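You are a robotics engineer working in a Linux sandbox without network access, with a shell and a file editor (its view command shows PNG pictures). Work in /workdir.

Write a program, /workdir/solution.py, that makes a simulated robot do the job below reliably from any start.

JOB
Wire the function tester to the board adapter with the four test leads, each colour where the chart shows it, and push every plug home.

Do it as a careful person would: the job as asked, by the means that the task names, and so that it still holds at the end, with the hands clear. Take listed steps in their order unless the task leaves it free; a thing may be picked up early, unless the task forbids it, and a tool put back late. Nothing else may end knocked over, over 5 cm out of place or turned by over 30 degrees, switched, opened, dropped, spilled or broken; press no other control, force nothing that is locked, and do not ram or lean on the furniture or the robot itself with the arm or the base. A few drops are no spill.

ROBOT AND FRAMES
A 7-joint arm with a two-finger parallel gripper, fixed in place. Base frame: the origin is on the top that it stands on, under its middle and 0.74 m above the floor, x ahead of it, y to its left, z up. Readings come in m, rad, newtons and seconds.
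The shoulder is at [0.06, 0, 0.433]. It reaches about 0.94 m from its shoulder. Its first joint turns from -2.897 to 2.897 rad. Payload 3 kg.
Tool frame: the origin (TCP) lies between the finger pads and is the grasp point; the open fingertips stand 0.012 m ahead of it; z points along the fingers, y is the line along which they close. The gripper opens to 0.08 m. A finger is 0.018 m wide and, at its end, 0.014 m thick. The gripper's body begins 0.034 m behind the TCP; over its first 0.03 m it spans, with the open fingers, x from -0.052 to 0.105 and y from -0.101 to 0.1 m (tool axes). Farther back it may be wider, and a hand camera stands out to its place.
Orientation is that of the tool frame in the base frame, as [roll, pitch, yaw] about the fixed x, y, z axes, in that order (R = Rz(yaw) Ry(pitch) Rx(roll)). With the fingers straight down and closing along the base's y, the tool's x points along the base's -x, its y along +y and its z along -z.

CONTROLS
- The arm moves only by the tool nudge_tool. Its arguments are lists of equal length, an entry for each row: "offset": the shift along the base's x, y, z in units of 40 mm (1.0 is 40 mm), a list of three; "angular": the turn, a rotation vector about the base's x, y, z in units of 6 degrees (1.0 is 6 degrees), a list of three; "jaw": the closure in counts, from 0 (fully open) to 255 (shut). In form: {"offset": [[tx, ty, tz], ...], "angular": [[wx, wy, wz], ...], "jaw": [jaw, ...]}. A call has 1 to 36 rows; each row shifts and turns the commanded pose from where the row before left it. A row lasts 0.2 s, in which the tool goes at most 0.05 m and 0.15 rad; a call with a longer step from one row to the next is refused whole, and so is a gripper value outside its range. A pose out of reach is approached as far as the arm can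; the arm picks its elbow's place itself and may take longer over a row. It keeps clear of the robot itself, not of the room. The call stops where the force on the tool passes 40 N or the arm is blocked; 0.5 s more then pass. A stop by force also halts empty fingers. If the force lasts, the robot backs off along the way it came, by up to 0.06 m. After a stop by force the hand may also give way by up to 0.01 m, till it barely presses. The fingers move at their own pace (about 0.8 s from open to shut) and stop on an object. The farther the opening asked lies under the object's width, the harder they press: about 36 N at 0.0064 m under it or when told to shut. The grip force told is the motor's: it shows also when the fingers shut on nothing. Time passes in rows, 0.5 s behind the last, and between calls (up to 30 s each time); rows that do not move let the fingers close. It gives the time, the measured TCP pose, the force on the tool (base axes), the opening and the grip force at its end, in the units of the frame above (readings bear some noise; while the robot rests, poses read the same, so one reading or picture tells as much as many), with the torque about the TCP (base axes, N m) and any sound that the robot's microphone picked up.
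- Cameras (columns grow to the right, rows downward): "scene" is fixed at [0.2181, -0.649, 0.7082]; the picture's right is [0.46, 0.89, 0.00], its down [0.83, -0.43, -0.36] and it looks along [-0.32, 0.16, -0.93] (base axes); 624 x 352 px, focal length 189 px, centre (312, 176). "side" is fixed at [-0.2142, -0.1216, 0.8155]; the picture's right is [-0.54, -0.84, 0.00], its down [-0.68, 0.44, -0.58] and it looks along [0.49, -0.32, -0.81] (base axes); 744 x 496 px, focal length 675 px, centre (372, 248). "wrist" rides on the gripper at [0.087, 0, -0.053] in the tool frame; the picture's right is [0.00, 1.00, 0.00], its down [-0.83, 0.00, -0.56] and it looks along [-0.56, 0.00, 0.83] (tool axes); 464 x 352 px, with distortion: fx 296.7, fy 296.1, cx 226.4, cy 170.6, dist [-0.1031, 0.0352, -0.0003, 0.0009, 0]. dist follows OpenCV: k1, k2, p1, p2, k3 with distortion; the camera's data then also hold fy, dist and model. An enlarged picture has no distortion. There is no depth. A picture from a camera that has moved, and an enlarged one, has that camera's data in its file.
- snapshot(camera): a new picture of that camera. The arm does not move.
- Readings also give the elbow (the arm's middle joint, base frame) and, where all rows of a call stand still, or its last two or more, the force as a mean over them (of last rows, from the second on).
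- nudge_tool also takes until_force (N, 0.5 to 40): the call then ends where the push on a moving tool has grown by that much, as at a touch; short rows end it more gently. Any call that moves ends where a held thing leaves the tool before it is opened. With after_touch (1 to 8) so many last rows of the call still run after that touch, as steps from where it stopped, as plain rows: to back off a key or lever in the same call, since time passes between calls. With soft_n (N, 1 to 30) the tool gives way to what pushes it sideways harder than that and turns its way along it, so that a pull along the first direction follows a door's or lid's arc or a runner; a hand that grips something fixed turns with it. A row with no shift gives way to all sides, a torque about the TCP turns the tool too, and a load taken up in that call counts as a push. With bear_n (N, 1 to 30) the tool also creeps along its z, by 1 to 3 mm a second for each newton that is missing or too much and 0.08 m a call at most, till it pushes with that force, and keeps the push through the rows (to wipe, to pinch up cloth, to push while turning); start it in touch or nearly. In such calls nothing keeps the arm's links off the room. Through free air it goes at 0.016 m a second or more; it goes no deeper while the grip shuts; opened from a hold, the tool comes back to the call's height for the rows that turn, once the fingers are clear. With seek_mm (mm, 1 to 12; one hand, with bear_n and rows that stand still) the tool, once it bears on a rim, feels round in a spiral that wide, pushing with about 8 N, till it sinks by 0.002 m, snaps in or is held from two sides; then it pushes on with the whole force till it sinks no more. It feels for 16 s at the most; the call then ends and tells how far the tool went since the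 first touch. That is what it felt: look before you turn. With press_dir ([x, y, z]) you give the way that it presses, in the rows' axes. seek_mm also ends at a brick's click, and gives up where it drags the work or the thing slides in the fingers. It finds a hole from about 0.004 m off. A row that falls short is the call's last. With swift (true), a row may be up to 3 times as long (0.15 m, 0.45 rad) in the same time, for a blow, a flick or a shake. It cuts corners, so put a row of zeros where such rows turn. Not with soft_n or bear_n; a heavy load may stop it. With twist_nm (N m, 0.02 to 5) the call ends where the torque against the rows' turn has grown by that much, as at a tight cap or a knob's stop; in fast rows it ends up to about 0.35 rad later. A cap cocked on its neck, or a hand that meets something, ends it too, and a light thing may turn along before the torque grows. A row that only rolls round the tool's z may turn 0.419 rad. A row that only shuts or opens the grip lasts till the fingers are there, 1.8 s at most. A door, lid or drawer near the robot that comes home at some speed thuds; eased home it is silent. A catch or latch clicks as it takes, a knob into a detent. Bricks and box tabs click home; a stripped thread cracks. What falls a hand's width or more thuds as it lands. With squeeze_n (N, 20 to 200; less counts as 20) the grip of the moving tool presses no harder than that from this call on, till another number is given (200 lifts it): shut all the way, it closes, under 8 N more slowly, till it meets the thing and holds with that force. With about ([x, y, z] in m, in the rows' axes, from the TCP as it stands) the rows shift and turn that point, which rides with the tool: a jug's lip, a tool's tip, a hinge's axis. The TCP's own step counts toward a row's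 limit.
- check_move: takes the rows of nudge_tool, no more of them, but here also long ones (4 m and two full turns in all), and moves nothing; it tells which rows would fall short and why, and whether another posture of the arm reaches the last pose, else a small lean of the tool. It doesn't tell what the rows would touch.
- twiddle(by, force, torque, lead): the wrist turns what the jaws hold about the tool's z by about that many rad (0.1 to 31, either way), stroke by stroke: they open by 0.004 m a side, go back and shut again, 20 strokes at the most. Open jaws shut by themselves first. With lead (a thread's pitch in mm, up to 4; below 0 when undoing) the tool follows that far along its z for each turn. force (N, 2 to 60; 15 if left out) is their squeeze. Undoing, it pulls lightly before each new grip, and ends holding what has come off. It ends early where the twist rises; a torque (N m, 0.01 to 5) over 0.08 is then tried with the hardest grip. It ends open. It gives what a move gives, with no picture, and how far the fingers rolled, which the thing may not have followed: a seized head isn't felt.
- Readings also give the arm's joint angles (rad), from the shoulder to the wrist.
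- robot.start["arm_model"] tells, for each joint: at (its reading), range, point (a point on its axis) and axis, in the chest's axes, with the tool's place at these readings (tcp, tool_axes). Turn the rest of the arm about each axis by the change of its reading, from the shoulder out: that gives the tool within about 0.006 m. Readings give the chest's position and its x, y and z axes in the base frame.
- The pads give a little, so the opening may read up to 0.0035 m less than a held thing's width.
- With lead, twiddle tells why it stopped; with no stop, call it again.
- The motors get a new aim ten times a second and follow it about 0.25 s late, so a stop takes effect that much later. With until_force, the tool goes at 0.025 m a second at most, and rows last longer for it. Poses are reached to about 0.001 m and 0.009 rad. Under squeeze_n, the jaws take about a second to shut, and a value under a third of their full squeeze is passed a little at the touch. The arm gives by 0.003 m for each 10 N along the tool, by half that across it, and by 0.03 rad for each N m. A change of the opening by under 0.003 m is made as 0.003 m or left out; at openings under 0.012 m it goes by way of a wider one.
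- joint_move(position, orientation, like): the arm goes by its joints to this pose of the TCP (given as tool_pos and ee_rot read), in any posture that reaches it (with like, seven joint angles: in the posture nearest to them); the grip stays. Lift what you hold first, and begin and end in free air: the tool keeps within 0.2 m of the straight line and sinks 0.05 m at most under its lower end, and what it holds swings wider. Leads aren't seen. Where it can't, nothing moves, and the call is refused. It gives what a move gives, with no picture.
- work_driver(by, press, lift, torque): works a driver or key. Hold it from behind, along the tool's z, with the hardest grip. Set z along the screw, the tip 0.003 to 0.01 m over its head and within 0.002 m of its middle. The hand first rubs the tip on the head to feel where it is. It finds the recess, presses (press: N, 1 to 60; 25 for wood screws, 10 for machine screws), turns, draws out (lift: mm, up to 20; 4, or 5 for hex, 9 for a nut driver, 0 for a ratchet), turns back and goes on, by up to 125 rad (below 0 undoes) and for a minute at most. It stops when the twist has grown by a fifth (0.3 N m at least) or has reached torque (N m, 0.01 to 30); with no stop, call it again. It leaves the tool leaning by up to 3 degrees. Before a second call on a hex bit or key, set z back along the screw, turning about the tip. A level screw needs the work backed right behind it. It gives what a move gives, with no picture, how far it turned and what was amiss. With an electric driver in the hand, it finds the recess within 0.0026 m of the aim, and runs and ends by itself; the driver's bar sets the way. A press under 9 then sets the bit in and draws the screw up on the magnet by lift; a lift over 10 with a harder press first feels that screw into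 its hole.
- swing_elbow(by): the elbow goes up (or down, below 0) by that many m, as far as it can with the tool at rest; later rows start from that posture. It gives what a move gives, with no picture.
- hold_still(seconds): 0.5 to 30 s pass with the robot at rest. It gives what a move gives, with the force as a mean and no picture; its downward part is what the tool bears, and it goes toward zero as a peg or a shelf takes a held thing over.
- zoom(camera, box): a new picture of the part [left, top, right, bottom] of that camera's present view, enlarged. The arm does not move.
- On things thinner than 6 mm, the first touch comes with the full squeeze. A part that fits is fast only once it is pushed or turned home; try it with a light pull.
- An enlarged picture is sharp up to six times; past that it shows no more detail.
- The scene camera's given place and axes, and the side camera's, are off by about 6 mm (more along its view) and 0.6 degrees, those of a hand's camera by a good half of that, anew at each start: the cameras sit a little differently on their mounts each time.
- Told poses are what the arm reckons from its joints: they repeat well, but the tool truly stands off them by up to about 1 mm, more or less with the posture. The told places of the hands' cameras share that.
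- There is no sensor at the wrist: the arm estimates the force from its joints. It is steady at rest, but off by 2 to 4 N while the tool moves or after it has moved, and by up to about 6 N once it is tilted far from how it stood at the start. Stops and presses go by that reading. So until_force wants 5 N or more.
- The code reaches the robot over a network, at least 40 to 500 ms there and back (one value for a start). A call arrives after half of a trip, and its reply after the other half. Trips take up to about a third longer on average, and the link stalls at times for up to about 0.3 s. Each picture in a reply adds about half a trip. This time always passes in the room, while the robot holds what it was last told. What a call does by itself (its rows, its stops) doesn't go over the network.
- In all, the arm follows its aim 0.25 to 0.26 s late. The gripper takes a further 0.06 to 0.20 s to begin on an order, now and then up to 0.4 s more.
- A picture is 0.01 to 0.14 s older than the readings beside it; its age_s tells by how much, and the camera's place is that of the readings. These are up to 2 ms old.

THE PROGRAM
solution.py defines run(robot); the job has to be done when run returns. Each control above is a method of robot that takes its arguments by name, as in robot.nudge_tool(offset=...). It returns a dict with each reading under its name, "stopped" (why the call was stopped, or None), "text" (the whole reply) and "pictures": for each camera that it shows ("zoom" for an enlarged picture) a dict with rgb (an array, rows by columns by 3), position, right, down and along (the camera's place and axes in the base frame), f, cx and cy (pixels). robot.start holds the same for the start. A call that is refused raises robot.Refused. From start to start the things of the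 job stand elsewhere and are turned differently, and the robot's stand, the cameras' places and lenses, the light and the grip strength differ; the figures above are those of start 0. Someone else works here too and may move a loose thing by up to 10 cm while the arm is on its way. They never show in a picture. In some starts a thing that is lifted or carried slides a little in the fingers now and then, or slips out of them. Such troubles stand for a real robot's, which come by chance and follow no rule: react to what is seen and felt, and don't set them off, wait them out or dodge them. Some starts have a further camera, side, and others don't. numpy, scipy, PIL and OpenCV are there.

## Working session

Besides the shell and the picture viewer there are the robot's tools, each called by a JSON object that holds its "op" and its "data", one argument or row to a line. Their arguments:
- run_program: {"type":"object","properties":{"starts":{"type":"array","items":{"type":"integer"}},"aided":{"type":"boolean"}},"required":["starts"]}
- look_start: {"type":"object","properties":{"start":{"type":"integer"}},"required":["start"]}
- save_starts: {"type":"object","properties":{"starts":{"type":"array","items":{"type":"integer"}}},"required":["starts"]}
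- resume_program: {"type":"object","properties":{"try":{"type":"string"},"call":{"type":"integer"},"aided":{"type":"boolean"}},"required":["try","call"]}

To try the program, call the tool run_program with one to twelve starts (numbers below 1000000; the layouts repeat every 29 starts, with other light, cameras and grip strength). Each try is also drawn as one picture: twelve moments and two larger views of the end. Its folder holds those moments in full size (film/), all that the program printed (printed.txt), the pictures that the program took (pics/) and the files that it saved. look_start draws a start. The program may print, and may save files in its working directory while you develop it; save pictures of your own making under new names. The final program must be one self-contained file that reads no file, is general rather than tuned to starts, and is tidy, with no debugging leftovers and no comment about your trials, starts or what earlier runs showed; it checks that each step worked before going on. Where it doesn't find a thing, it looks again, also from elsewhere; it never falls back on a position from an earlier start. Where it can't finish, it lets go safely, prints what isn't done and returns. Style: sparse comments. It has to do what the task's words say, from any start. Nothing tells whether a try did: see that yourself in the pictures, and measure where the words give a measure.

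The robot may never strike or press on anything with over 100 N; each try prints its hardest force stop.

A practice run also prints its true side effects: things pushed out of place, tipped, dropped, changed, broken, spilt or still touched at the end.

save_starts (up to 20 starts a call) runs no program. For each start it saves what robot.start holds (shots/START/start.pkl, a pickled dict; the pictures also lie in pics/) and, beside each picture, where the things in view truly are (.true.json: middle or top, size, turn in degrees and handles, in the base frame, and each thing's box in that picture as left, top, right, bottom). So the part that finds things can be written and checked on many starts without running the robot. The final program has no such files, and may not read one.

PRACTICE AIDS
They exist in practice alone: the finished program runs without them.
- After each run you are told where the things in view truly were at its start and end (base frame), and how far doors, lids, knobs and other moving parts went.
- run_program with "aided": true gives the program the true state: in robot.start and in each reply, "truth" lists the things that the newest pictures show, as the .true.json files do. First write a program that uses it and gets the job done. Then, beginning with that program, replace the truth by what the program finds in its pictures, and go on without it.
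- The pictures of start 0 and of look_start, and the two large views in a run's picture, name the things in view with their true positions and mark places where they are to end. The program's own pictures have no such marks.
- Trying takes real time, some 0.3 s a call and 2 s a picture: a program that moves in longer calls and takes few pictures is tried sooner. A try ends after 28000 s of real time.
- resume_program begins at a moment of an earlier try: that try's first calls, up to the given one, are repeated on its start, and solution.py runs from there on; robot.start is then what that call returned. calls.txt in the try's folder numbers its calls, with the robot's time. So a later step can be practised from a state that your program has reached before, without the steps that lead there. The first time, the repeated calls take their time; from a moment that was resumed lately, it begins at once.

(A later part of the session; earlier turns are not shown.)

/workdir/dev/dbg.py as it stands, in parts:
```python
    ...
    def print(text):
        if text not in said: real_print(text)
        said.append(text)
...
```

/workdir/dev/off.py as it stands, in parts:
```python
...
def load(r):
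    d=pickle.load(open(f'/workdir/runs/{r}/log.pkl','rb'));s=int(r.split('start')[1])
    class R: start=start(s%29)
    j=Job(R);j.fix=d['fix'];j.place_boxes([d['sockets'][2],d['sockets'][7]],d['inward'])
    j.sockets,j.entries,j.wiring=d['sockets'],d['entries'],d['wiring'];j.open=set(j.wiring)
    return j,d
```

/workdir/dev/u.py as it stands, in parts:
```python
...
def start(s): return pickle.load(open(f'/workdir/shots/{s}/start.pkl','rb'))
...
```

```bash
cd /workdir; sed -n 505,566p runs/041_start333/calls.txt | paste -sd' '; ls runs/041_start333/pics/*.png | sed 's/.*\///' | paste -sd' ' | cut -c1-3500
```

```text
505 820.5 s joint_move 506 821.8 s hold_still 507 821.9 s zoom 508 826.6 s joint_move 509 827.7 s hold_still 510 827.9 s zoom 511 833.5 s nudge_tool 512 838.8 s joint_move 513 839.9 s hold_still 514 840.1 s zoom 515 840.5 s check_move 516 841.9 s nudge_tool 517 844.0 s nudge_tool 518 845.1 s nudge_tool 519 847.5 s nudge_tool 520 850.6 s nudge_tool 521 852.5 s joint_move 522 853.7 s joint_move 523 855.1 s joint_move 524 856.6 s joint_move 525 858.1 s joint_move 526 859.6 s joint_move 527 861.0 s joint_move 528 862.3 s joint_move 529 863.5 s joint_move 530 864.7 s joint_move 531 865.9 s joint_move 532 867.0 s hold_still 533 867.2 s zoom 534 868.8 s joint_move 535 870.0 s joint_move 536 870.2 s check_move 537 872.4 s nudge_tool 538 873.7 s nudge_tool 539 876.5 s nudge_tool 540 877.6 s nudge_tool 541 895.1 s nudge_tool 542 897.7 s nudge_tool 543 903.8 s nudge_tool 544 904.7 s nudge_tool 545 907.8 s nudge_tool 546 908.8 s nudge_tool 547 910.6 s joint_move 548 911.9 s joint_move 549 913.1 s joint_move 550 914.4 s joint_move 551 915.7 s joint_move 552 917.1 s joint_move 553 918.4 s joint_move 554 919.9 s joint_move 555 921.2 s joint_move 556 922.5 s joint_move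 557 923.7 s joint_move 558 926.8 s nudge_tool 559 927.9 s nudge_tool 560 929.8 s nudge_tool 561 931.3 s nudge_tool 562 936.9 s joint_move 563 938.1 s hold_still 564 938.3 s zoom 565 940.8 s joint_move 566 942.0 s hold_still
000_scene.png 000_side.png 000_wrist.png 004_zoom.png 008_zoom.png 012_zoom.png 016_zoom.png 020_zoom.png 028_zoom.png 032_zoom.png 035_zoom.png 039_zoom.png 042_zoom.png 046_zoom.png 050_zoom.png 059_zoom.png 062_zoom.png 066_zoom.png 070_zoom.png 090_zoom.png 093_zoom.png 097_zoom.png 1002_zoom.png 1005_zoom.png 1008_zoom.png 100_zoom.png 1011_zoom.png 1014_zoom.png 1033_zoom.png 1037_zoom.png 1041_zoom.png 1044_zoom.png 1048_zoom.png 1051_zoom.png 1054_zoom.png 1074_zoom.png 1078_zoom.png 1082_zoom.png 1085_zoom.png 1088_zoom.png 1091_zoom.png 1095_zoom.png 1099_zoom.png 1113_zoom.png 1128_zoom.png 1131_zoom.png 1134_zoom.png 1137_zoom.png 1159_zoom.png 1163_zoom.png 1167_zoom.png 1170_zoom.png 1173_zoom.png 1176_zoom.png 1195_zoom.png 1199_zoom.png 1203_zoom.png 1206_zoom.png 1209_zoom.png 120_zoom.png 1212_zoom.png 1216_zoom.png 1221_zoom.png 1225_zoom.png 1228_zoom.png 1231_zoom.png 1234_zoom.png 1238_zoom.png 123_zoom.png 1253_zoom.png 1268_zoom.png 126_zoom.png 1271_zoom.png 1274_zoom.png 1277_zoom.png 1280_zoom.png 1284_zoom.png 1288_zoom.png 1302_zoom.png 130_zoom.png 1317_zoom.png 1320_zoom.png 1323_zoom.png 1326_zoom.png 1329_zoom.png 1332_zoom.png 1336_zoom.png 1349_zoom.png 1368_zoom.png 1385_zoom.png 1389_zoom.png 1392_zoom.png 1395_zoom.png 1398_zoom.png 1401_zoom.png 1430_zoom.png 1434_zoom.png 1438_zoom.png 1441_zoom.png 1444_zoom.png 1447_zoom.png 1450_zoom.png 1454_zoom.png 1462_zoom.png 1465_zoom.png 1468_zoom.png 1471_zoom.png 1474_zoom.png 1478_zoom.png 148_zoom.png 151_zoom.png 155_zoom.png 158_zoom.png 163_zoom.png 175_zoom.png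 193_zoom.png 196_zoom.png 199_zoom.png 202_zoom.png 220_zoom.png 223_zoom.png 226_zoom.png 230_zoom.png 234_zoom.png 247_zoom.png 263_zoom.png 266_zoom.png 269_zoom.png 273_zoom.png 276_zoom.png 293_zoom.png 296_zoom.png 299_zoom.png 303_zoom.png 308_zoom.png 322_zoom.png 339_zoom.png 342_zoom.png 345_zoom.png 348_zoom.png 354_zoom.png 367_zoom.png 383_zoom.png 386_zoom.png 389_zoom.png 393_zoom.png 397_zoom.png 409_zoom.png 426_zoom.png 429_zoom.png 432_zoom.png 436_zoom.png 439_zoom.png 442_zoom.png 446_zoom.png 460_zoom.png 477_zoom.png 480_zoom.png 483_zoom.png 486_zoom.png 489_zoom.png 506_zoom.png 509_zoom.png 512_zoom.png 515_zoom.png 518_zoom.png 522_zoom.png 537_zoom.png 553_zoom.png 556_zoom.png 559_zoom.png 562_zoom.png 566_zoom.png 586_zoom.png 618_zoom.png 621_zoom.png 624_zoom.png 628_zoom.png 660_zoom.png 664_zoom.png 668_zoom.png 671_zoom.png 674_zoom.png 677_zoom.png 706_zoom.png 710_zoom.png 714_zoom.png 717_zoom.png 720_zoom.png 723_zoom.png 745_zoom.png 749_zoom.png 753_zoom.png 756_zoom.png 759_zoom.png 762_zoom.png 767_zoom.png 775_zoom.png 778_zoom.png 781_zoom.png 784_zoom.png 807_zoom.png 811_zoom.png 815_zoom.png 818_zoom.png 821_zoom.png 824_zoom.png 828_zoom.png 832_zoom.png 836_zoom.png 839_zoom.png 842_zoom.png 845_zoom.png 849_zoom.png 863_zoom.png 879_zoom.png 882_zoom.png 885_zoom.png 888_zoom.png 891_zoom.png 894_zoom.png 899_zoom.png 912_zoom.png 927_zoom.png 941_zoom.png 949_zoom.png 952_zoom.png 955_zoom.png 958_zoom.png 961_zoom.png 965_zoom.png 985_zoom.png
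```

```bash
cd /workdir; python - <<'E'
import glob,os
from PIL import Image, ImageDraw
fs=sorted(glob.glob('runs/041_start333/pics/*_zoom.png'),key=lambda f:int(os.path.basename(f).split('_')[0]))
L=[l.split() for l in open('runs/041_start333/calls.txt')]
z=[int(l[0]) for l in L if l[3]=='zoom']
print(len(fs),len(z))
d=dict(zip(z,fs))
sel=[c for c in z if 495<=c<=575]
print([(c,os.path.basename(d[c])) for c in sel])
W,H=480,364
im=Image.new('RGB',(W*4,H*3))
for i,c in enumerate(sel[:12]):
    a=Image.open(d[c]).convert('RGB'); a.thumbnail((W,H)); ImageDraw.Draw(a).text((4,4),str(c),fill='white')
    im.paste(a,((i%4)*W,(i//4)*H))
im.save('v/m.png')
E
```

```text
229 229
[(501, '553_zoom.png'), (504, '556_zoom.png'), (507, '559_zoom.png'), (510, '562_zoom.png'), (514, '566_zoom.png'), (533, '586_zoom.png'), (564, '618_zoom.png'), (567, '621_zoom.png'), (570, '624_zoom.png'), (573, '628_zoom.png')]
```

View /workdir/v/m.png

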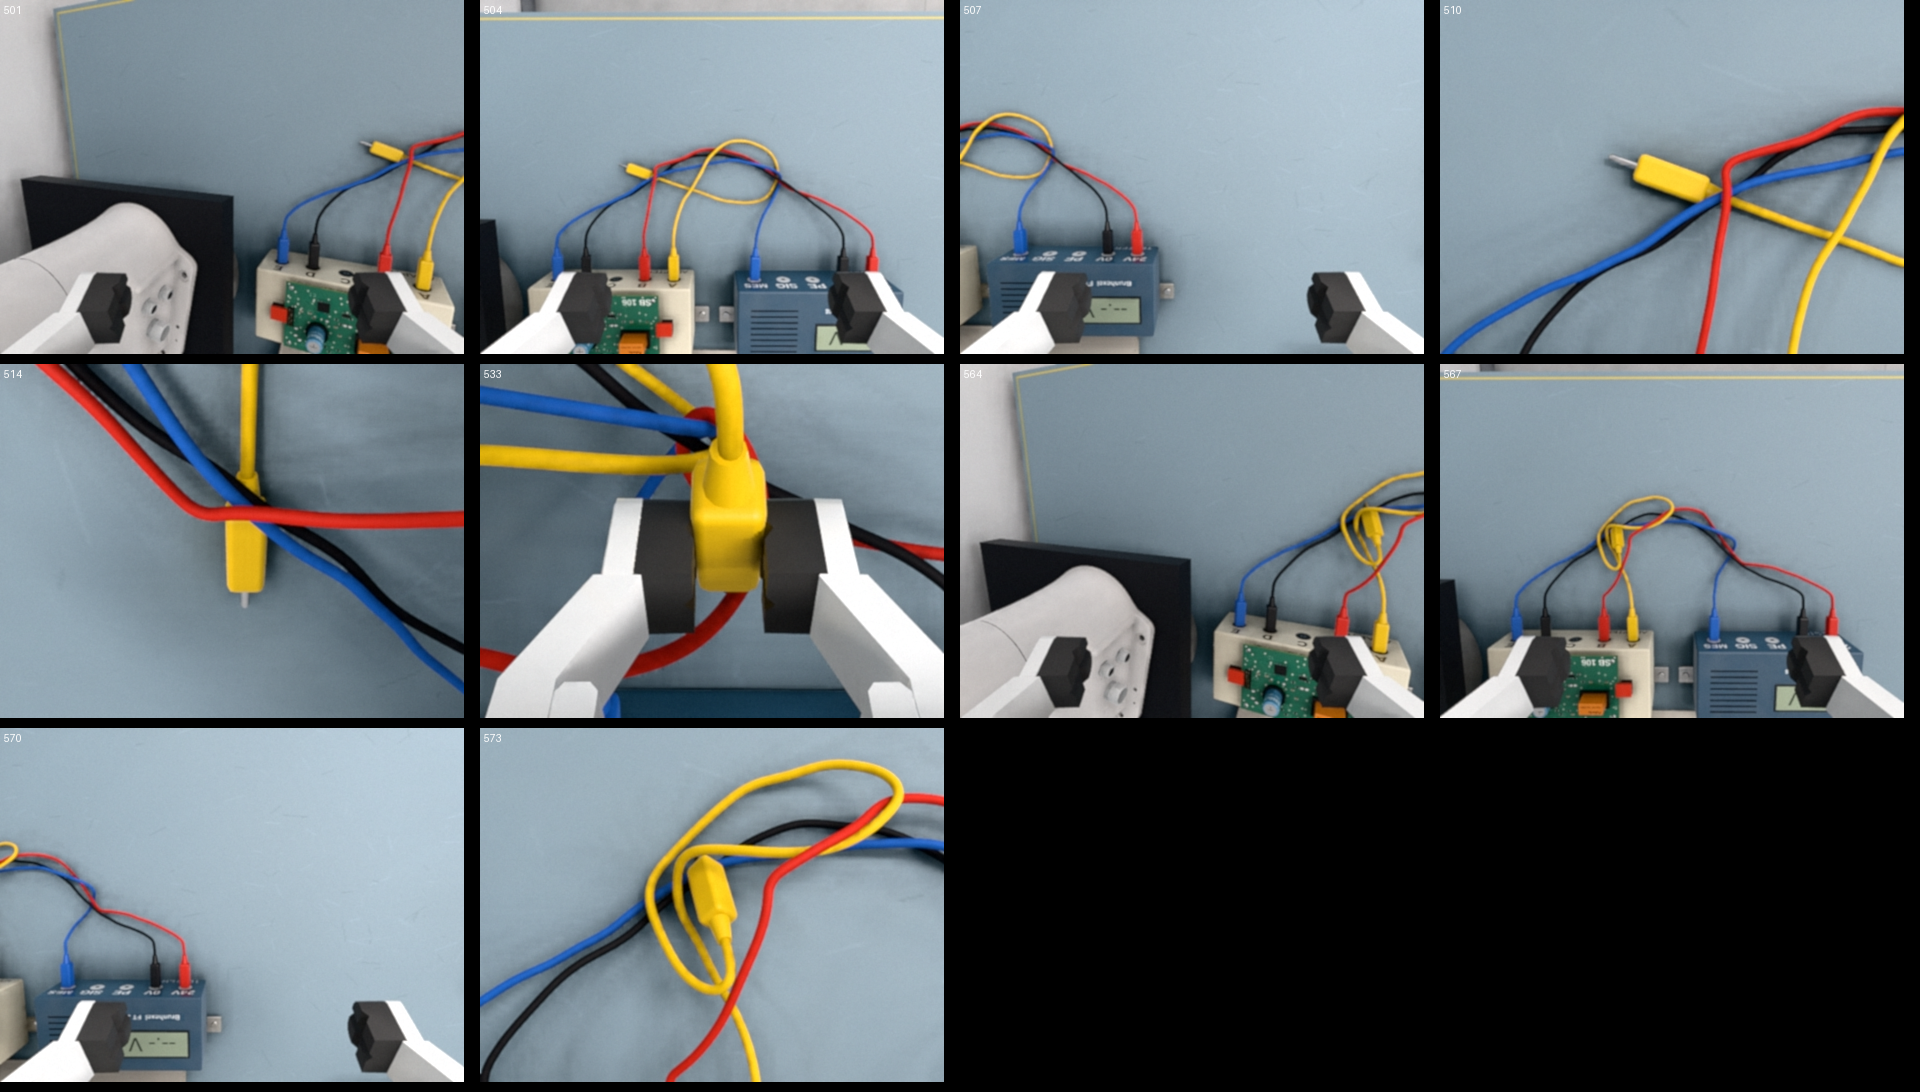

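```bash
cd /workdir; cat dev/dbg.py | head -150; cat dev/ev.sh dev/tr.sh; ls runs | tail -100 | paste -sd' '
```

```text
# ---- development logging
import pickle, time, traceback
np.set_printoptions(precision=3, suppress=True, linewidth=200)
_run = run
def run(robot):
    LOG = []; out = open('trace.txt', 'w'); state = {}
    def say(*a): out.write(' '.join(map(str, a)) + '\n'); out.flush()
    def brief(v):
        if isinstance(v, Pose): return f'P{np.round(v.p*1000,1).tolist()}'
        if isinstance(v, np.ndarray): return str(np.round(v,3).tolist())
        if isinstance(v, float): return f'{v:.4g}'
        if isinstance(v, (tuple, list)): return '(' + ','.join(brief(x) for x in v) + ')'
        if isinstance(v, dict): return '{' + ','.join(f'{k}:{brief(x)}' for k, x in v.items()) + '}'
        return str(v)[:60] if isinstance(v, (str, int, bool, set, np.generic, type(None))) else type(v).__name__
    stack = []
    def wrap_(cls, name, quiet=False):
        f = getattr(cls, name)
        def g(self, *a, **k):
            if cls is Job: state['job'] = self
            if not quiet: say('  ' * (len(stack) - 1) + '>', name, brief(a) if name in ('connect','drag','sight_plug','press','unplug') else '')
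            if name == 'drag' and self.cleared.total() > state.get('cl', 0): say('  CLEARING', 'x')
            if name in ('drag', 'connect', 'unplug'):
                state['cl'] = self.cleared.total()
                b = state['survey'][0]; px = lambda p: tuple(int(x) for x in (p - b.corner) @ b.axes * 1000)
                p, q = (a[0].p, a[0].p + a[1]) if name == 'drag' else (self.sockets[a[0]], a[1].p) if name == 'unplug' else (a[1].plug.p, self.sockets[a[0]])
                cv2.arrowedLine(state['im'], px(p), px(q), (255, 0, 255) if name != 'connect' else (0, 200, 200), 2)
                cv2.imwrite(f'map{state["n"]:02d}.png', state['im'][50:560, 30:1070, ::-1]); state['drags'] = state.get('drags', 0) + (name == 'drag') + 100 * (name == 'unplug')
            stack.append(name)
            try:
                r = f(self, *a, **k)
            except Setback as e:
                say('  ' * len(stack), '!', e, self.arm.q) if not hasattr(e,'told') else 0; e.told=1; raise
            except Exception:
                if name == 'wire': say(traceback.format_exc()); real_print(traceback.format_exc()[-500:])
                raise
            finally: stack.pop()
            if name == 'review': say('  depths', {s: round(float(x) * 1000, 1) for s, x in self.depths.items() if s // 5 == a[0]}, self.open)
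            if name == 'survey': state['survey'] = r; state['n'] = state.get('n', 0) + 1; say('  MAP', state['n'], 'missing' * (len(self.open) - sum(map(len, r[1].values()))))
            if r is not None and not quiet and name != 'survey': say('  ' * len(stack) + '<', name, brief(r))
            if name == 'picture':
                LOG.append(dict(stack=list(stack), picture=r.picture, tool=tuple(self.arm.pose), gap=self.arm.gap, fix=self.fix, truth=state.get('truth'), args=state.get('args'), open=set(self.open), n=state.get('n', 0)))
                if 'sight_plug' in stack: say('  ' * len(stack), 'pic', len(LOG) - 1)
            if name == 'plan_sockets': say(brief(self.rolls), self.needs_empty)
            if name in ('survey', 'look_closely'):
                b, loose = state['survey']
                im = (255 * (1 - b.layers @ np.array([[0,1,1],[0,.2,1],[1,.7,0],[1,1,1]]))).clip(0, 255).astype(np.uint8)
                im[~np.isfinite(b.range)] = (200, 255, 200)
                for c in COLOURS:
                    for pl in loose[c]:
                        cv2.polylines(im, [np.round((pl.p + np.array([[0,0,0],[-.014,.009,0],[-.048,.009,0],[-.048,-.009,0],[-.014,-.009,0]]) @ pl.R.T - b.corner) @ b.axes * 1000).astype(np.int32)], True, (0,160,0), 2)
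                state['im'] = im
                cv2.imwrite(f'map{state["n"]:02d}.png', im[50:560, 30:1070, ::-1])
            return r
        setattr(cls, name, g)
    for n in 'plan_sockets survey look_closely take carry in_hand enter let_go connect drag sight_plug press review wire unplug unjam'.split():
        if hasattr(Job, n): wrap_(Job, n)
    wrap_(Job, 'picture', True)
    for n in ('sight_plug', 'in_hand'):
        def keep(f):
            def g(self, *a, **k):
                state['args'] = [tuple(x) if isinstance(x, Pose) else x for x in a] + [k.get('roll', 0)]
                return f(self, *a, **k)
            return g
        setattr(Job, n, keep(getattr(Job, n)))
    class Spy:
        Refused = robot.Refused; start = robot.start; count = 0
        def __getattr__(self, name):
            def call(**k):
                Spy.count += 1
                try: r = getattr(robot, name)(**k)
                except robot.Refused as e:
                    say('   REFUSED', name, str(e)[:200], state['job'].arm.q, np.array(k.get('like', 0))); raise
                if 'truth' in r and name in ('zoom', 'snapshot'): state['truth'] = r['truth']
                if name == 'check_move':
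                    if 'fall short' in r['text']: say('   SHORT', r['text'][:200])
                elif name == 'nudge_tool' or r.get('stopped'):
                    j = state.get('job'); heard = [l for l in r['text'].split('\n') if 'heard' in l or 'sank' in l or 'first touch' in l]
                    extra = {a: b for a, b in k.items() if a in ('until_force', 'seek_mm')}
                    say('  ' * len(stack), f'#{Spy.count} t{r["time"]:.0f}', name[:5], extra or '', np.round(np.array(r['tool_pos']) * 1000, 1), 'F', np.round(r['wrist_force'], 1), 'gap', round(r['finger_gap'] * 1000, 1), (r['stopped'] or '')[:70], [h[:160] for h in heard] or '')
                return r
            return call
    global print
    said = []; import builtins; real_print = builtins.print
    def print(text):
        if text not in said: real_print(text)
        said.append(text)
    try:
        _run(Spy())
    except Exception:
        say(traceback.format_exc()); print(traceback.format_exc()[-400:])
    finally:
        j = state.get('job')
        pickle.dump(dict(log=LOG, **{k: getattr(j, k, None) for k in ('fix', 'origin', 'inward', 'sockets', 'entries', 'wiring')}), open('log.pkl', 'wb'))
        real_print('END open', j and j.open, 'time', j and j.arm.reply['time'], 'calls', Spy.count, 'setbacks', len(said), 'drags', state.get('drags'))
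sh /workdir/dev/tr.sh $1 | grep -v "^ *#" | grep -v "look_closely\|> wire\|> enter\|sight_plug\|plan_sockets\|set(),\|File \|r = f\|raise \|Traceback" | sed 's/^ *REFUSED.*/REF/; s/^> drag (P\[\([-0-9]*\)[.0-9]*, \([-0-9]*\).*\],\[\([-0-9.]*\), \([-0-9.]*\), [-0.]*\],\([.0-9]*\),.*/drag \1,\2 by \3,\4 \5/; s/^> connect (\([0-9]\),(P\[\([-0-9]*\)[.0-9]*, \([-0-9]*\)[^]]*\],\([-0-9.]*\),P\[[^,]*, [^,]*, \([^]]*\)\],\([^)]*\)).*/con\1 \2,\3 \4 h\5 \6/; s/ \[[-0-9. ]*\]$//; s/^> unplug (\([0-9]\),P.\([-0-9]*\)[.0-9]*, \([-0-9]*\).*/UNPLUG\1 \2,\3/; s/> review//; s/> press /pr/; s/ h20.3 0.024,0,0,0$//' | cut -c1-90 | paste -sd' ' | sed 's/ MAP/\n/g; s/  */ /g; s/\( REF\)\{2,\}/ REF+/g' | cut -c1-${2:-330}
# compact trace: tr.sh run [from to]
grep -v "> survey\|> choose\| pic \|gap 80.. *$\|gap 79.. *$\|in_hand\|> carry\|> take\|> let_go\|> sight_plug\|study_chart\|plan_leans" /workdir/runs/$1/trace.txt | sed -e 's/stopped in row \([0-9]*\): the force on the tool changed by as much as was.\{0,5\}/STOP\1 /; s/nudge //; s/until_force/uf/; s/  */ /g; s/, 6.5\]/]/g; s/\(\.[0-9]\)[0-9]\{4,\}/\1/g' | sed -e 's/^\(> connect ([0-9],P\[[^]]*\],[-0-9.]*\),P\[[^,]*, [^,]*, \([^]]*\)\].*/\1 h\2/' | cut -c1-${4:-210} | sed -n "${2:-1},${3:-1000}p"
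032_start124 032_start125 032_start126 032_start127 032_start128 032_start129 032_start130 032_start131 033_start130 033_start132 033_start133 033_start137 033_start138 033_start139 033_start141 033_start142 033_start143 033_start146 033_start148 033_start159 034_start134 034_start135 034_start136 034_start140 034_start144 034_start145 034_start147 034_start156 034_start157 034_start168 034_start170 034_start177 035_start149 035_start150 035_start151 035_start152 035_start153 035_start154 035_start155 035_start158 035_start160 035_start161 035_start162 035_start163 036_start175 036_start178 036_start185 036_start186 036_start188 036_start190 036_start195 036_start196 036_start197 036_start199 036_start201 036_start206 037_start179 037_start180 037_start181 037_start182 037_start183 037_start184 037_start187 037_start189 037_start224 037_start228 037_start235 037_start264 038_start290 038_start292 038_start293 038_start302 038_start304 038_start307 038_start308 038_start309 038_start311 038_start314 038_start316 038_start318 039_start304 040_start304 041_start320 041_start325 041_start327 041_start328 041_start330 041_start333 041_start335 041_start339 041_start341 041_start342 041_start343 041_start346 042_start333 042_start362 042_start371 042_start391 042_start400 042_start420
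```

```bash
cd /workdir; cat dev/p2_arm.py
```

```text
# ---------------------------------------------------------------- arm

STAND = [
    Block((-0.025, 0.035, 0.085), (0.175, 0.165, 0.015)),
    Block((0.015, 0.0, 0.135), (0.085, 0.06, 0.01), radius=0.035),
    Block((0.06, 0.0, 0.25), (0.0, 0.0, 0.2), radius=0.068),
    Block((0.0, 0.0, 0.0), (0.02, 0.02, 0.0), radius=0.085),
]

# Spheres (x, y, z, radius) that fill the hand, in the tool frame.
HAND = np.array(
    [(side * x, y * span, z, r) for side in (-1, 1) for y in np.linspace(-1, 1, 9)
     for x, span, z, r in ((0.010, 0.091, -0.044, 0.010), (0.015, 0.086, -0.088, 0.016))]
    + [(-0.045, y, z, 0.009) for y in (-0.01, 0.01) for z in (-0.051, -0.072)]
    + [(x, -0.065, -0.125, 0.023) for x in (-0.018, 0.018)]
    + [(0.093, 0, -0.063, 0.02), (0.055, 0, -0.082, 0.01), (0, 0.08, -0.112, 0.022),
       (0, 0, -0.14, 0.048), (0, 0, -0.2, 0.052), (0, 0, -0.25, 0.05)])


class Arm:
    """Kinematics, clearance and motion."""

    def __init__(self, robot):
        self.robot = robot
        model, chest = robot.start["arm_model"], np.array(robot.start["chest position"])
        self.zero = np.array(model["at"])
        self.low, self.high = np.array(model["range"]).T
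        self.pivots, self.axes = np.array(model["point"]) + chest, unit(np.array(model["axis"]))
        self.tool = Pose(np.array(model["tcp"]) + chest,
                         Rotation.from_matrix(np.array(model["tool_axes"]).T).as_matrix())
        self.rng = np.random.default_rng(0)
        self.obstacles = list(STAND)
        self.jaw, self.heard = 0, set()
        self.note(robot.start)

    def note(self, reply, aim=None):
        self.reply = reply
        self.pose = Pose(np.array(reply["tool_pos"]), Rotation.from_euler("xyz", reply["ee_rot"]).as_matrix())
        self.q, self.gap = np.array(reply["joint angles"]), reply["finger_gap"]
        self.heard.update(re.findall("snap|pop", "".join(re.findall("heard:.*", reply.get("text", "")))))
        kept = aim is not None and not reply["stopped"] and self.near(aim, 0.025, 0.1)
        self.aim = aim if kept else self.pose
        return kept and self.near(aim, 0.004, 0.03)

    def near(self, pose, metres, radians):
        return (np.linalg.norm(pose.p - self.pose.p) < metres
                and Rotation.from_matrix(pose.R @ self.pose.R.T).magnitude() < radians)

    def forward(self, q):
        q = np.atleast_2d(q) - self.zero
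        R, t, pivots, axes = np.tile(np.eye(3), (len(q), 1, 1)), np.zeros((len(q), 3)), [], []
        for pivot, axis, angle in zip(self.pivots, self.axes, q.T):
            pivots.append(R @ pivot + t)
            axes.append(R @ axis)
            R = R @ turn(axis, angle)
            t = pivots[-1] - R @ pivot
        return Pose(R @ self.tool.p + t, R @ self.tool.R), np.stack(pivots, 1), np.stack(axes, 1)

    def inverse(self, pose, seeds, metres_per_radian=0.3, tolerance=2e-4):
        q, solved = np.atleast_2d(seeds), [np.empty((0, 7))]
        for _ in range(30):
            tool, pivots, axes = self.forward(q)
            twist = Rotation.from_matrix(pose.R @ tool.R.transpose(0, 2, 1)).as_rotvec()
            error = np.c_[pose.p - tool.p, metres_per_radian * twist]
            J = np.concatenate([np.cross(axes, tool.p[:, None] - pivots), metres_per_radian * axes], 2)
            step = (J @ np.linalg.solve(J.transpose(0, 2, 1) @ J + 1e-4 * np.eye(6), error[..., None]))[..., 0]
            done = np.abs(error).max(1) < tolerance
            solved.append(q[done])
            q = np.clip(q + step / np.maximum(1, 2 * np.abs(step).max(1, keepdims=True)), self.low, self.high)[~done]
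            if not len(q):
                break
        return np.concatenate(solved)

    def room_for(self, centres, radii, extra=()):
        gaps = [centres[..., 2]] + [distance_to(block, centres) for block in (*self.obstacles, *extra)]
        return (np.min(gaps, 0) - radii).min(-1)

    def hand_room(self, pose, extra=()):
        centres = pose.p[..., None, :] + HAND[:, :3] @ np.swapaxes(pose.R, -1, -2)
        return self.room_for(centres, HAND[:, 3], extra)

    def link_room(self, pivots, axes):
        elbow, wrist, forearm = pivots[:, 3], pivots[:, 4], axes[:, 4]
        centres = np.stack([wrist + d * axes[:, 5] for d in (-0.05, 0.05)]
                           + [wrist - d * forearm for d in (0.1, 0.2, 0.3)]
                           + [elbow + d * axes[:, 3] for d in (-0.05, 0.05)], 1)
        shoulder = np.stack([pivots[:, 1] + d * axes[:, 1] for d in (-0.06, 0.06)], 1)
        to_shoulder = np.linalg.norm(centres[:, :, None] - shoulder[:, None], axis=-1).min((1, 2)) - 0.125
        return np.minimum(self.room_for(centres, 0.062), to_shoulder)

    def postures(self, pose, seeds):
        """Clear postures that reach the pose, and how awkward each is."""
        seeds = seeds[self.rng.integers(len(seeds), size=120)] + self.rng.normal(0, 0.3, (120, 7))
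        q = self.inverse(pose, np.r_[self.q[None], seeds, self.rng.uniform(self.low, self.high, (80, 7))])
        if not len(q):
            return q, np.empty(0)
        _, pivots, axes = self.forward(q)
        room, slack = self.link_room(pivots, axes), np.minimum(q - self.low, self.high - q).min(1)
        cost = (np.maximum(0, 1 - room / 0.05) ** 2 * 2 + np.maximum(0, 1 - slack / 0.4) ** 2 * 2
                + 4 * (pivots[:, 3, 2].max() - pivots[:, 3, 2]) + 0.4 * np.maximum(0, np.abs(q[:, 4]) - 1.3) ** 2
                + 0.3 * np.maximum(0, np.abs(q[:, 2]) - 1.0) ** 2)
        usable = (room > 0.005) & (slack > 0.05)
        return q[usable], cost[usable]

    def route(self, poses, holding=False):
        """The easiest unbroken chain of postures through the poses, and its cost."""
        last, total, layers = self.q[None], np.zeros(1), []
        for pose in poses:
            q, cost = self.postures(pose, last)
            if not len(q):
                return None, np.inf
            step = np.linalg.norm(q[:, None] - last, axis=2)
            edges = total + (np.where(step < 1.3, step ** 2, np.inf) if layers or holding else 0.15 * step)
            keep = np.isfinite(edges.min(1))
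            if not keep.any():
                return None, np.inf
            layers.append((q[keep], edges.argmin(1)[keep]))
            last, total = q[keep], (edges.min(1) + cost)[keep]
        chain, index = [], total.argmin()
        for q, previous in layers[::-1]:
            chain.insert(0, q[index])
            index = previous[index]
        return chain, total.min()

    def clear_between(self, a, b, stray=0.15):
        steps = np.linspace(0, 1, 8 + int(10 * np.abs(b - a).max()))[:, None]
        tool, pivots, axes = self.forward(a + steps * (b - a))
        tips = self.room_for(tool.p[:, None] + tool.R[:, :, 1][:, None] * [[-0.5], [0.5]] * self.gap, 0.025)
        for room, wanted in ((self.hand_room(tool), 0.025), (self.link_room(pivots, axes), 0.025), (tips, 0.04)):
            if room.min() < min(wanted, room[0], room[-1]) - 0.004:
                return False
        line = tool.p[0] + steps * (tool.p[-1] - tool.p[0])
        return np.linalg.norm(tool.p - line, axis=1).max() < stray

    def to_posture(self, q):
        tool = self.forward(q)[0]
        pose = Pose(tool.p[0], tool.R[0])
        try:
            reply = self.robot.joint_move(position=pose.p.tolist(), like=q.tolist(),
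                                          orientation=Rotation.from_matrix(pose.R).as_euler("xyz").tolist())
        except self.robot.Refused:
            return False
        return self.note(reply, pose)

    def raised(self, q, by):
        tool = self.forward(q)[0]
        outwards = flat(tool.p[0] - self.pivots[0])
        return list(self.inverse(Pose(tool.p[0] + by * (UP + 0.4 * outwards), tool.R[0]), q, 0.02, 0.01))

    def reach(self, goal):
        """Takes the empty hand to a posture, by a higher way where the direct one is not clear or refused."""
        for attempt in range(3):
            ways = [[]]
            for by in (0.06, 0.13, 0.22):
                first, second = self.raised(self.q, by), self.raised(goal, by)
                ways += [second, first, first + second]
                if first and second:
                    ways += [first + [via] + second for via in self.raised((first[0] + second[0]) / 2, by)]
            chains = ([self.q, *way, goal] for way in ways)
            chain = next((c for c in chains if all(map(self.clear_between, c, c[1:]))), None)
            if chain is None:
                higher = shifted(self.pose, 0.06 * UP)
                if self.pose.p[2] < 0.16 and self.hand_room(higher) > 0.015 and self.slide(higher):
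                    continue
                return False
            steps = [a + t * (b - a) for a, b in zip(chain, chain[1:]) for t in np.linspace(0, 1, 2 + 2 * attempt)[1:]]
            if all(self.to_posture(q) for q in steps):
                return True
        return False

    def travel(self, options):
        """Goes to the first of these poses that is easily reached, else to the least awkward."""
        awkward = []
        for pose in options:
            if self.hand_room(pose) < 0.015:
                continue
            chain, cost = self.route([pose])
            if cost < 1.5 and self.reach(chain[0]):
                return True
            if chain:
                awkward.append((cost, chain[0]))
        return any(self.reach(q) for _, q in sorted(awkward, key=by_cost)[:4])

    def rows(self, pose, step):
        shift, twist = pose.p - self.aim.p, Rotation.from_matrix(pose.R @ self.aim.R.T).as_rotvec()
        count = int(np.clip(np.ceil(max(np.linalg.norm(shift) / step, np.linalg.norm(twist) / 0.08)), 1, 36))
        return dict(offset=[(shift / count / 0.04).tolist()] * count, jaw=[self.jaw] * count,
                    angular=[(twist / count / np.radians(6)).tolist()] * count)

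    def can_slide(self, pose):
        return "fall short" not in self.robot.check_move(**self.rows(pose, 0.02))["text"]

    def slide(self, pose, step=0.015, **guards):
        """A straight move of the tool."""
        return self.note(self.robot.nudge_tool(**self.rows(pose, step), **guards), pose)

    def set_gap(self, gap):
        self.jaw = int(round(255 * (1 - gap / 0.08)))
        self.note(self.robot.nudge_tool(offset=[[0, 0, 0]], angular=[[0, 0, 0]], jaw=[self.jaw]), self.aim)

    def feel(self, **manner):
        self.note(self.robot.nudge_tool(offset=[[0, 0, 0]] * 5, angular=[[0, 0, 0]] * 5, jaw=[self.jaw] * 5, **manner))

    def settle(self):
        self.note(self.robot.hold_still(seconds=0.5), self.aim)
```

```bash
cd /workdir; cat > dev/t70.py <<'E'
import glob,re,collections,os
m={'joint_move':'J','hold_still':'h','zoom':'z','nudge_tool':'n','snapshot':'s','check_move':'c'}
hist=collections.Counter(); 
for d in sorted(glob.glob('runs/0[34]*_start*')):
    r=int(os.path.basename(d)[:3])
    if r<33 or r in (39,40): continue
    L=[l.split() for l in open(d+'/calls.txt')]
    s=''.join(m.get(l[3],'?') for l in L)
    out=[]
    for x in re.finditer(r'hzcn{5,7}(J+)(hz(J*)(c?)(n*)(J*))?',s):
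        k=len(x.group(1)); hist[k]+=1
        if k>=9: out.append((x.start(),k,len(x.group(5) or ''),len(x.group(6) or '')))
    pr=[l.strip()[14:50] for l in open(d+'/printed.txt') if l.startswith('Trying')]
    if out or float(L[-1][1])>1200: print(os.path.basename(d),int(os.path.basename(d)[9:])%29,L[-1][1],out,pr)
print(sorted(hist.items()))
E
python dev/t70.py
```

```text
033_start130 14 850.3 [(380, 12, 7, 1)] []
033_start139 23 1522.1 [] ['the pin did not find the socket.', 'the hand was stopped on its way.', 'the plug was not reached.']
033_start148 3 1606.1 [] ['the pin did not find the socket.']
033_start159 14 1277.9 [(389, 13, 7, 1)] ['the cable was not drawn all the way.']
034_start156 11 1364.0 [] []
034_start170 25 1248.7 [] ['the fingers did not get round the pl']
034_start177 3 1829.6 [] ['the hand was stopped on its way.', 'the cable was not caught.']
036_start188 14 1234.1 [(384, 13, 7, 1)] ['the plug was not reached.']
036_start197 23 757.5 [(314, 15, 7, 1)] ['the plug was not reached.']
036_start206 3 1458.3 [] ['the hand was stopped on its way.', 'the cable was not caught.', 'the pin did not find the socket.', 'the fingers did not get round the pl']
038_start304 14 970.6 [(371, 12, 7, 1)] []
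041_start333 14 2335.1 [(512, 11, 10, 11), (900, 12, 9, 1)] ['the pin did not find the socket.', 'the fingers did not get round the pl', 'no plug can be taken or drawn free.', 'no plug can be taken or drawn free.', 'the fingers did not get round the pl', 'the fingers did not get round the pl']
041_start342 23 1692.4 [(453, 13, 8, 1), (799, 12, 9, 1)] ['the hand was stopped on its way.', 'the hand was stopped on its way.', 'the cable was not drawn all the way.']
042_start333 14 874.5 [(388, 12, 8, 1)] []
042_start362 14 1134.8 [(316, 13, 8, 1)] []
042_start391 14 1090.7 [(304, 13, 8, 1)] []
042_start420 14 913.4 [(389, 12, 8, 1)] []
[(1, 15), (2, 2), (3, 409), (4, 162), (5, 99), (6, 60), (7, 14), (8, 4), (11, 1), (12, 6), (13, 5), (15, 1)]
```

```bash
cd /workdir; cat > dev/t71.py <<'E'
import glob,os,sys,re,json
from PIL import Image, ImageDraw
d0=sys.argv[1]; lo,hi=int(sys.argv[2]),int(sys.argv[3])
fs=sorted(glob.glob(f'/workdir/runs/{d0}/pics/*_zoom.png'),key=lambda f:int(os.path.basename(f).split('_')[0]))
L=[l.split() for l in open(f'/workdir/runs/{d0}/calls.txt')]
z=[int(l[0]) for l in L if l[3]=='zoom']
d=dict(zip(z,fs))
sel=[]
for c in z:
    j=json.load(open(d[c][:-3]+'json'))
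    p=j.get('position') or j.get('camera',{}).get('position')
    if lo<=c<=hi and p[2]>0.36 and abs(p[1]+0.4)<0.07: sel.append(c)
print(sel)
W,H=480,270
im=Image.new('RGB',(W*4,H*((len(sel)+3)//4)))
for i,c in enumerate(sel):
    a=Image.open(d[c]).convert('RGB'); w,h=a.size; a=a.crop((0,int(.08*h),w,int(.82*h))); a.thumbnail((W,H)); ImageDraw.Draw(a).text((4,4),str(c),fill='white')
    im.paste(a,((i%4)*W,(i//4)*H))
im.save('/workdir/v/m.png')
E
python dev/t71.py 041_start333 60 1420; cd dev; for s in 333 362 391 420; do sh ev.sh 042_start$s | sed 's/depths.*//' | paste -sd'|'; echo; done
```

```text
[74, 99, 124, 164, 189, 229, 257, 300, 342, 383, 431, 459, 504, 567, 615, 660, 698, 719, 758, 779, 821, 889, 941, 980, 1020, 1065, 1103, 1139, 1160, 1203, 1251, 1322, 1370, 1394]
| 1 drag 219,-120 by 0.129,-0.054 0 CLEARING x | 2 drag 140,-196 by 0.1,0.0 0 CLEARING x | 3 drag 225,-228 by -0.029,-0.069 0 CLEARING x | 4 con9 132,-459 0 | 5 con4 180,-576 0 | 6 con1 86,-640 0 | 7 con6 99,-306 0 | 8 con0 171,-352 0 h20.3 0.024,0,0.04,0 | 9 con8 136,-738 0 | 10 con3 210,-170 0 h20.3 0.024,0,0.04,0 | 11 con5 301,-194 0 

| 1 drag 220,-121 by 0.129,-0.054 0 CLEARING x | 2 drag 139,-197 by 0.1,0.0 0 CLEARING x | 3 drag 224,-229 by -0.029,-0.069 0 CLEARING x | 4 con9 132,-461 0 | 5 con4 177,-577 0 | 6 con1 88,-642 0 | 7 con6 100,-307 0 | 8 con3 192,-119 0 | 9 drag 238,-479 by 0.046,0.019 0 CLEARING x | 10 con8 137,-740 0 | 11 drag 263,-474 by 0.053,0.053 0 CLEARING x | 12 con5 277,-232 0 h22.6 0.024,0,0,3 | 13 drag 233,-447 by 0.129,-0.054 0 | 14 con0 195,-445 0 h20.3 0.024,0,-0.03,0 

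| 1 drag 218,-120 by 0.129,-0.054 0 CLEARING x | 2 drag 140,-198 by 0.1,0.0 0 CLEARING x | 3 drag 225,-229 by -0.029,-0.069 0 CLEARING x | 4 con9 134,-459 0 | 5 con4 175,-580 0 h20.3 0.024,0,-0.03,0 | 6 con1 84,-643 0 | 7 con8 138,-739 0 | 8 con3 191,-117 0 | 9 con5 294,-125 0 h20.3 0.024,0,-0.03,0 | 10 drag 246,-435 by 0.054,-0.129 0 | 11 con0 177,-505 0 h20.3 0.024,0,-0.03,0 | 12 drag 289,-442 by 0.077,-0.185 0 | 13 drag 256,-521 by 0.053,0.053 0 | 14 con6 265,-399 0 h22.6 0.024,0,0,0 

| 1 drag 220,-120 by 0.129,-0.054 0 CLEARING x | 2 drag 141,-198 by 0.1,0.0 0 CLEARING x | 3 drag 228,-230 by -0.029,-0.069 0 CLEARING x | 4 con9 134,-460 0 | 5 con4 179,-578 0 | 6 con1 88,-641 0 | 7 con6 102,-309 0 | 8 con0 176,-355 0 h20.3 0.024,0,0.04,0 | 9 con8 138,-739 0 | 10 con3 211,-169 0 h20.3 0.024,0,0.04,0 REF+ | 11 con5 302,-203 0 h20.3 0.024,0,-0.03,0 
```

View /workdir/v/m.png

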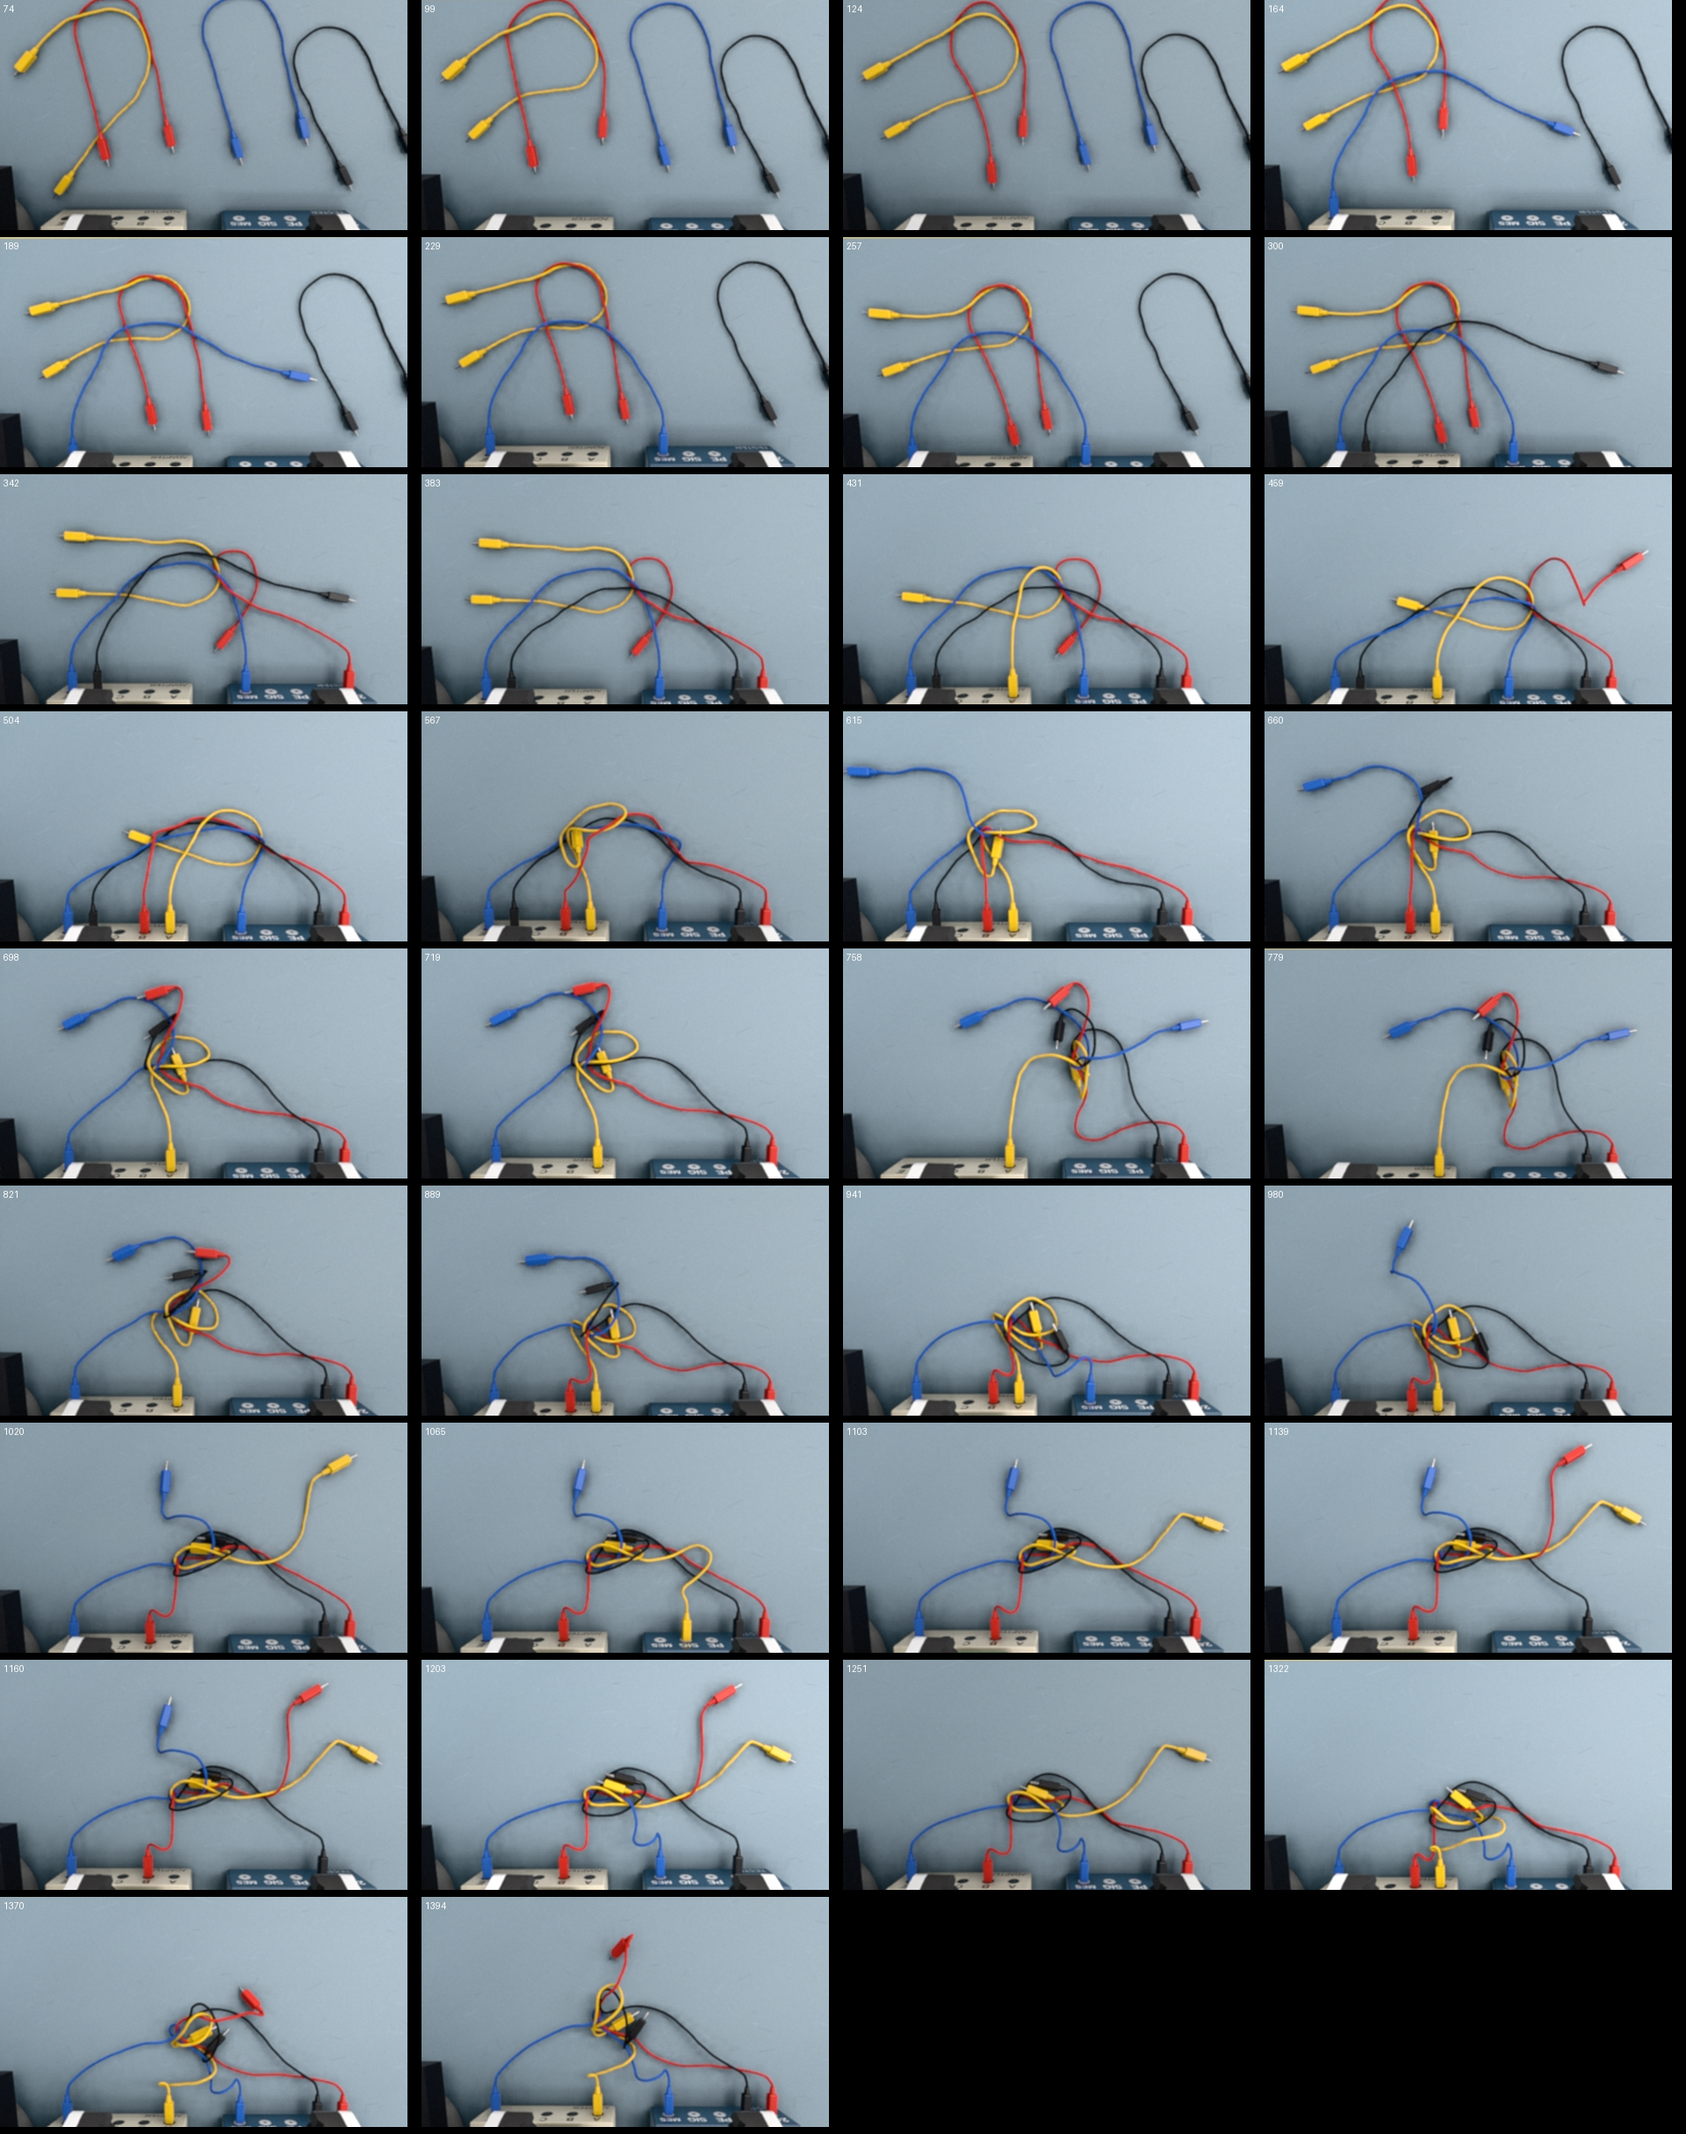

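```bash
cd /workdir; cat > solution.py <<'E'
import numpy as np, pickle
def run(robot):
    r = robot.start
    print(r['text'][:600])
    r = robot.hold_still(seconds=0.5)
    print(np.round(r['tool_pos'],4), np.round(r['ee_rot'],3), r['wrist_force'], r['ft_torque'], r['finger_gap'])
    s = robot.snapshot(camera='wrist')
    for t in s.get('truth', []):
        if 'yellow' in str(t): print(str(t)[:300])
    robot.zoom(camera='wrist', box=[116, 120, 336, 300])
    robot.snapshot(camera='scene')
    try: robot.snapshot(camera='side')
    except Exception as e: print(e)
E
```

```text
(no output)
```

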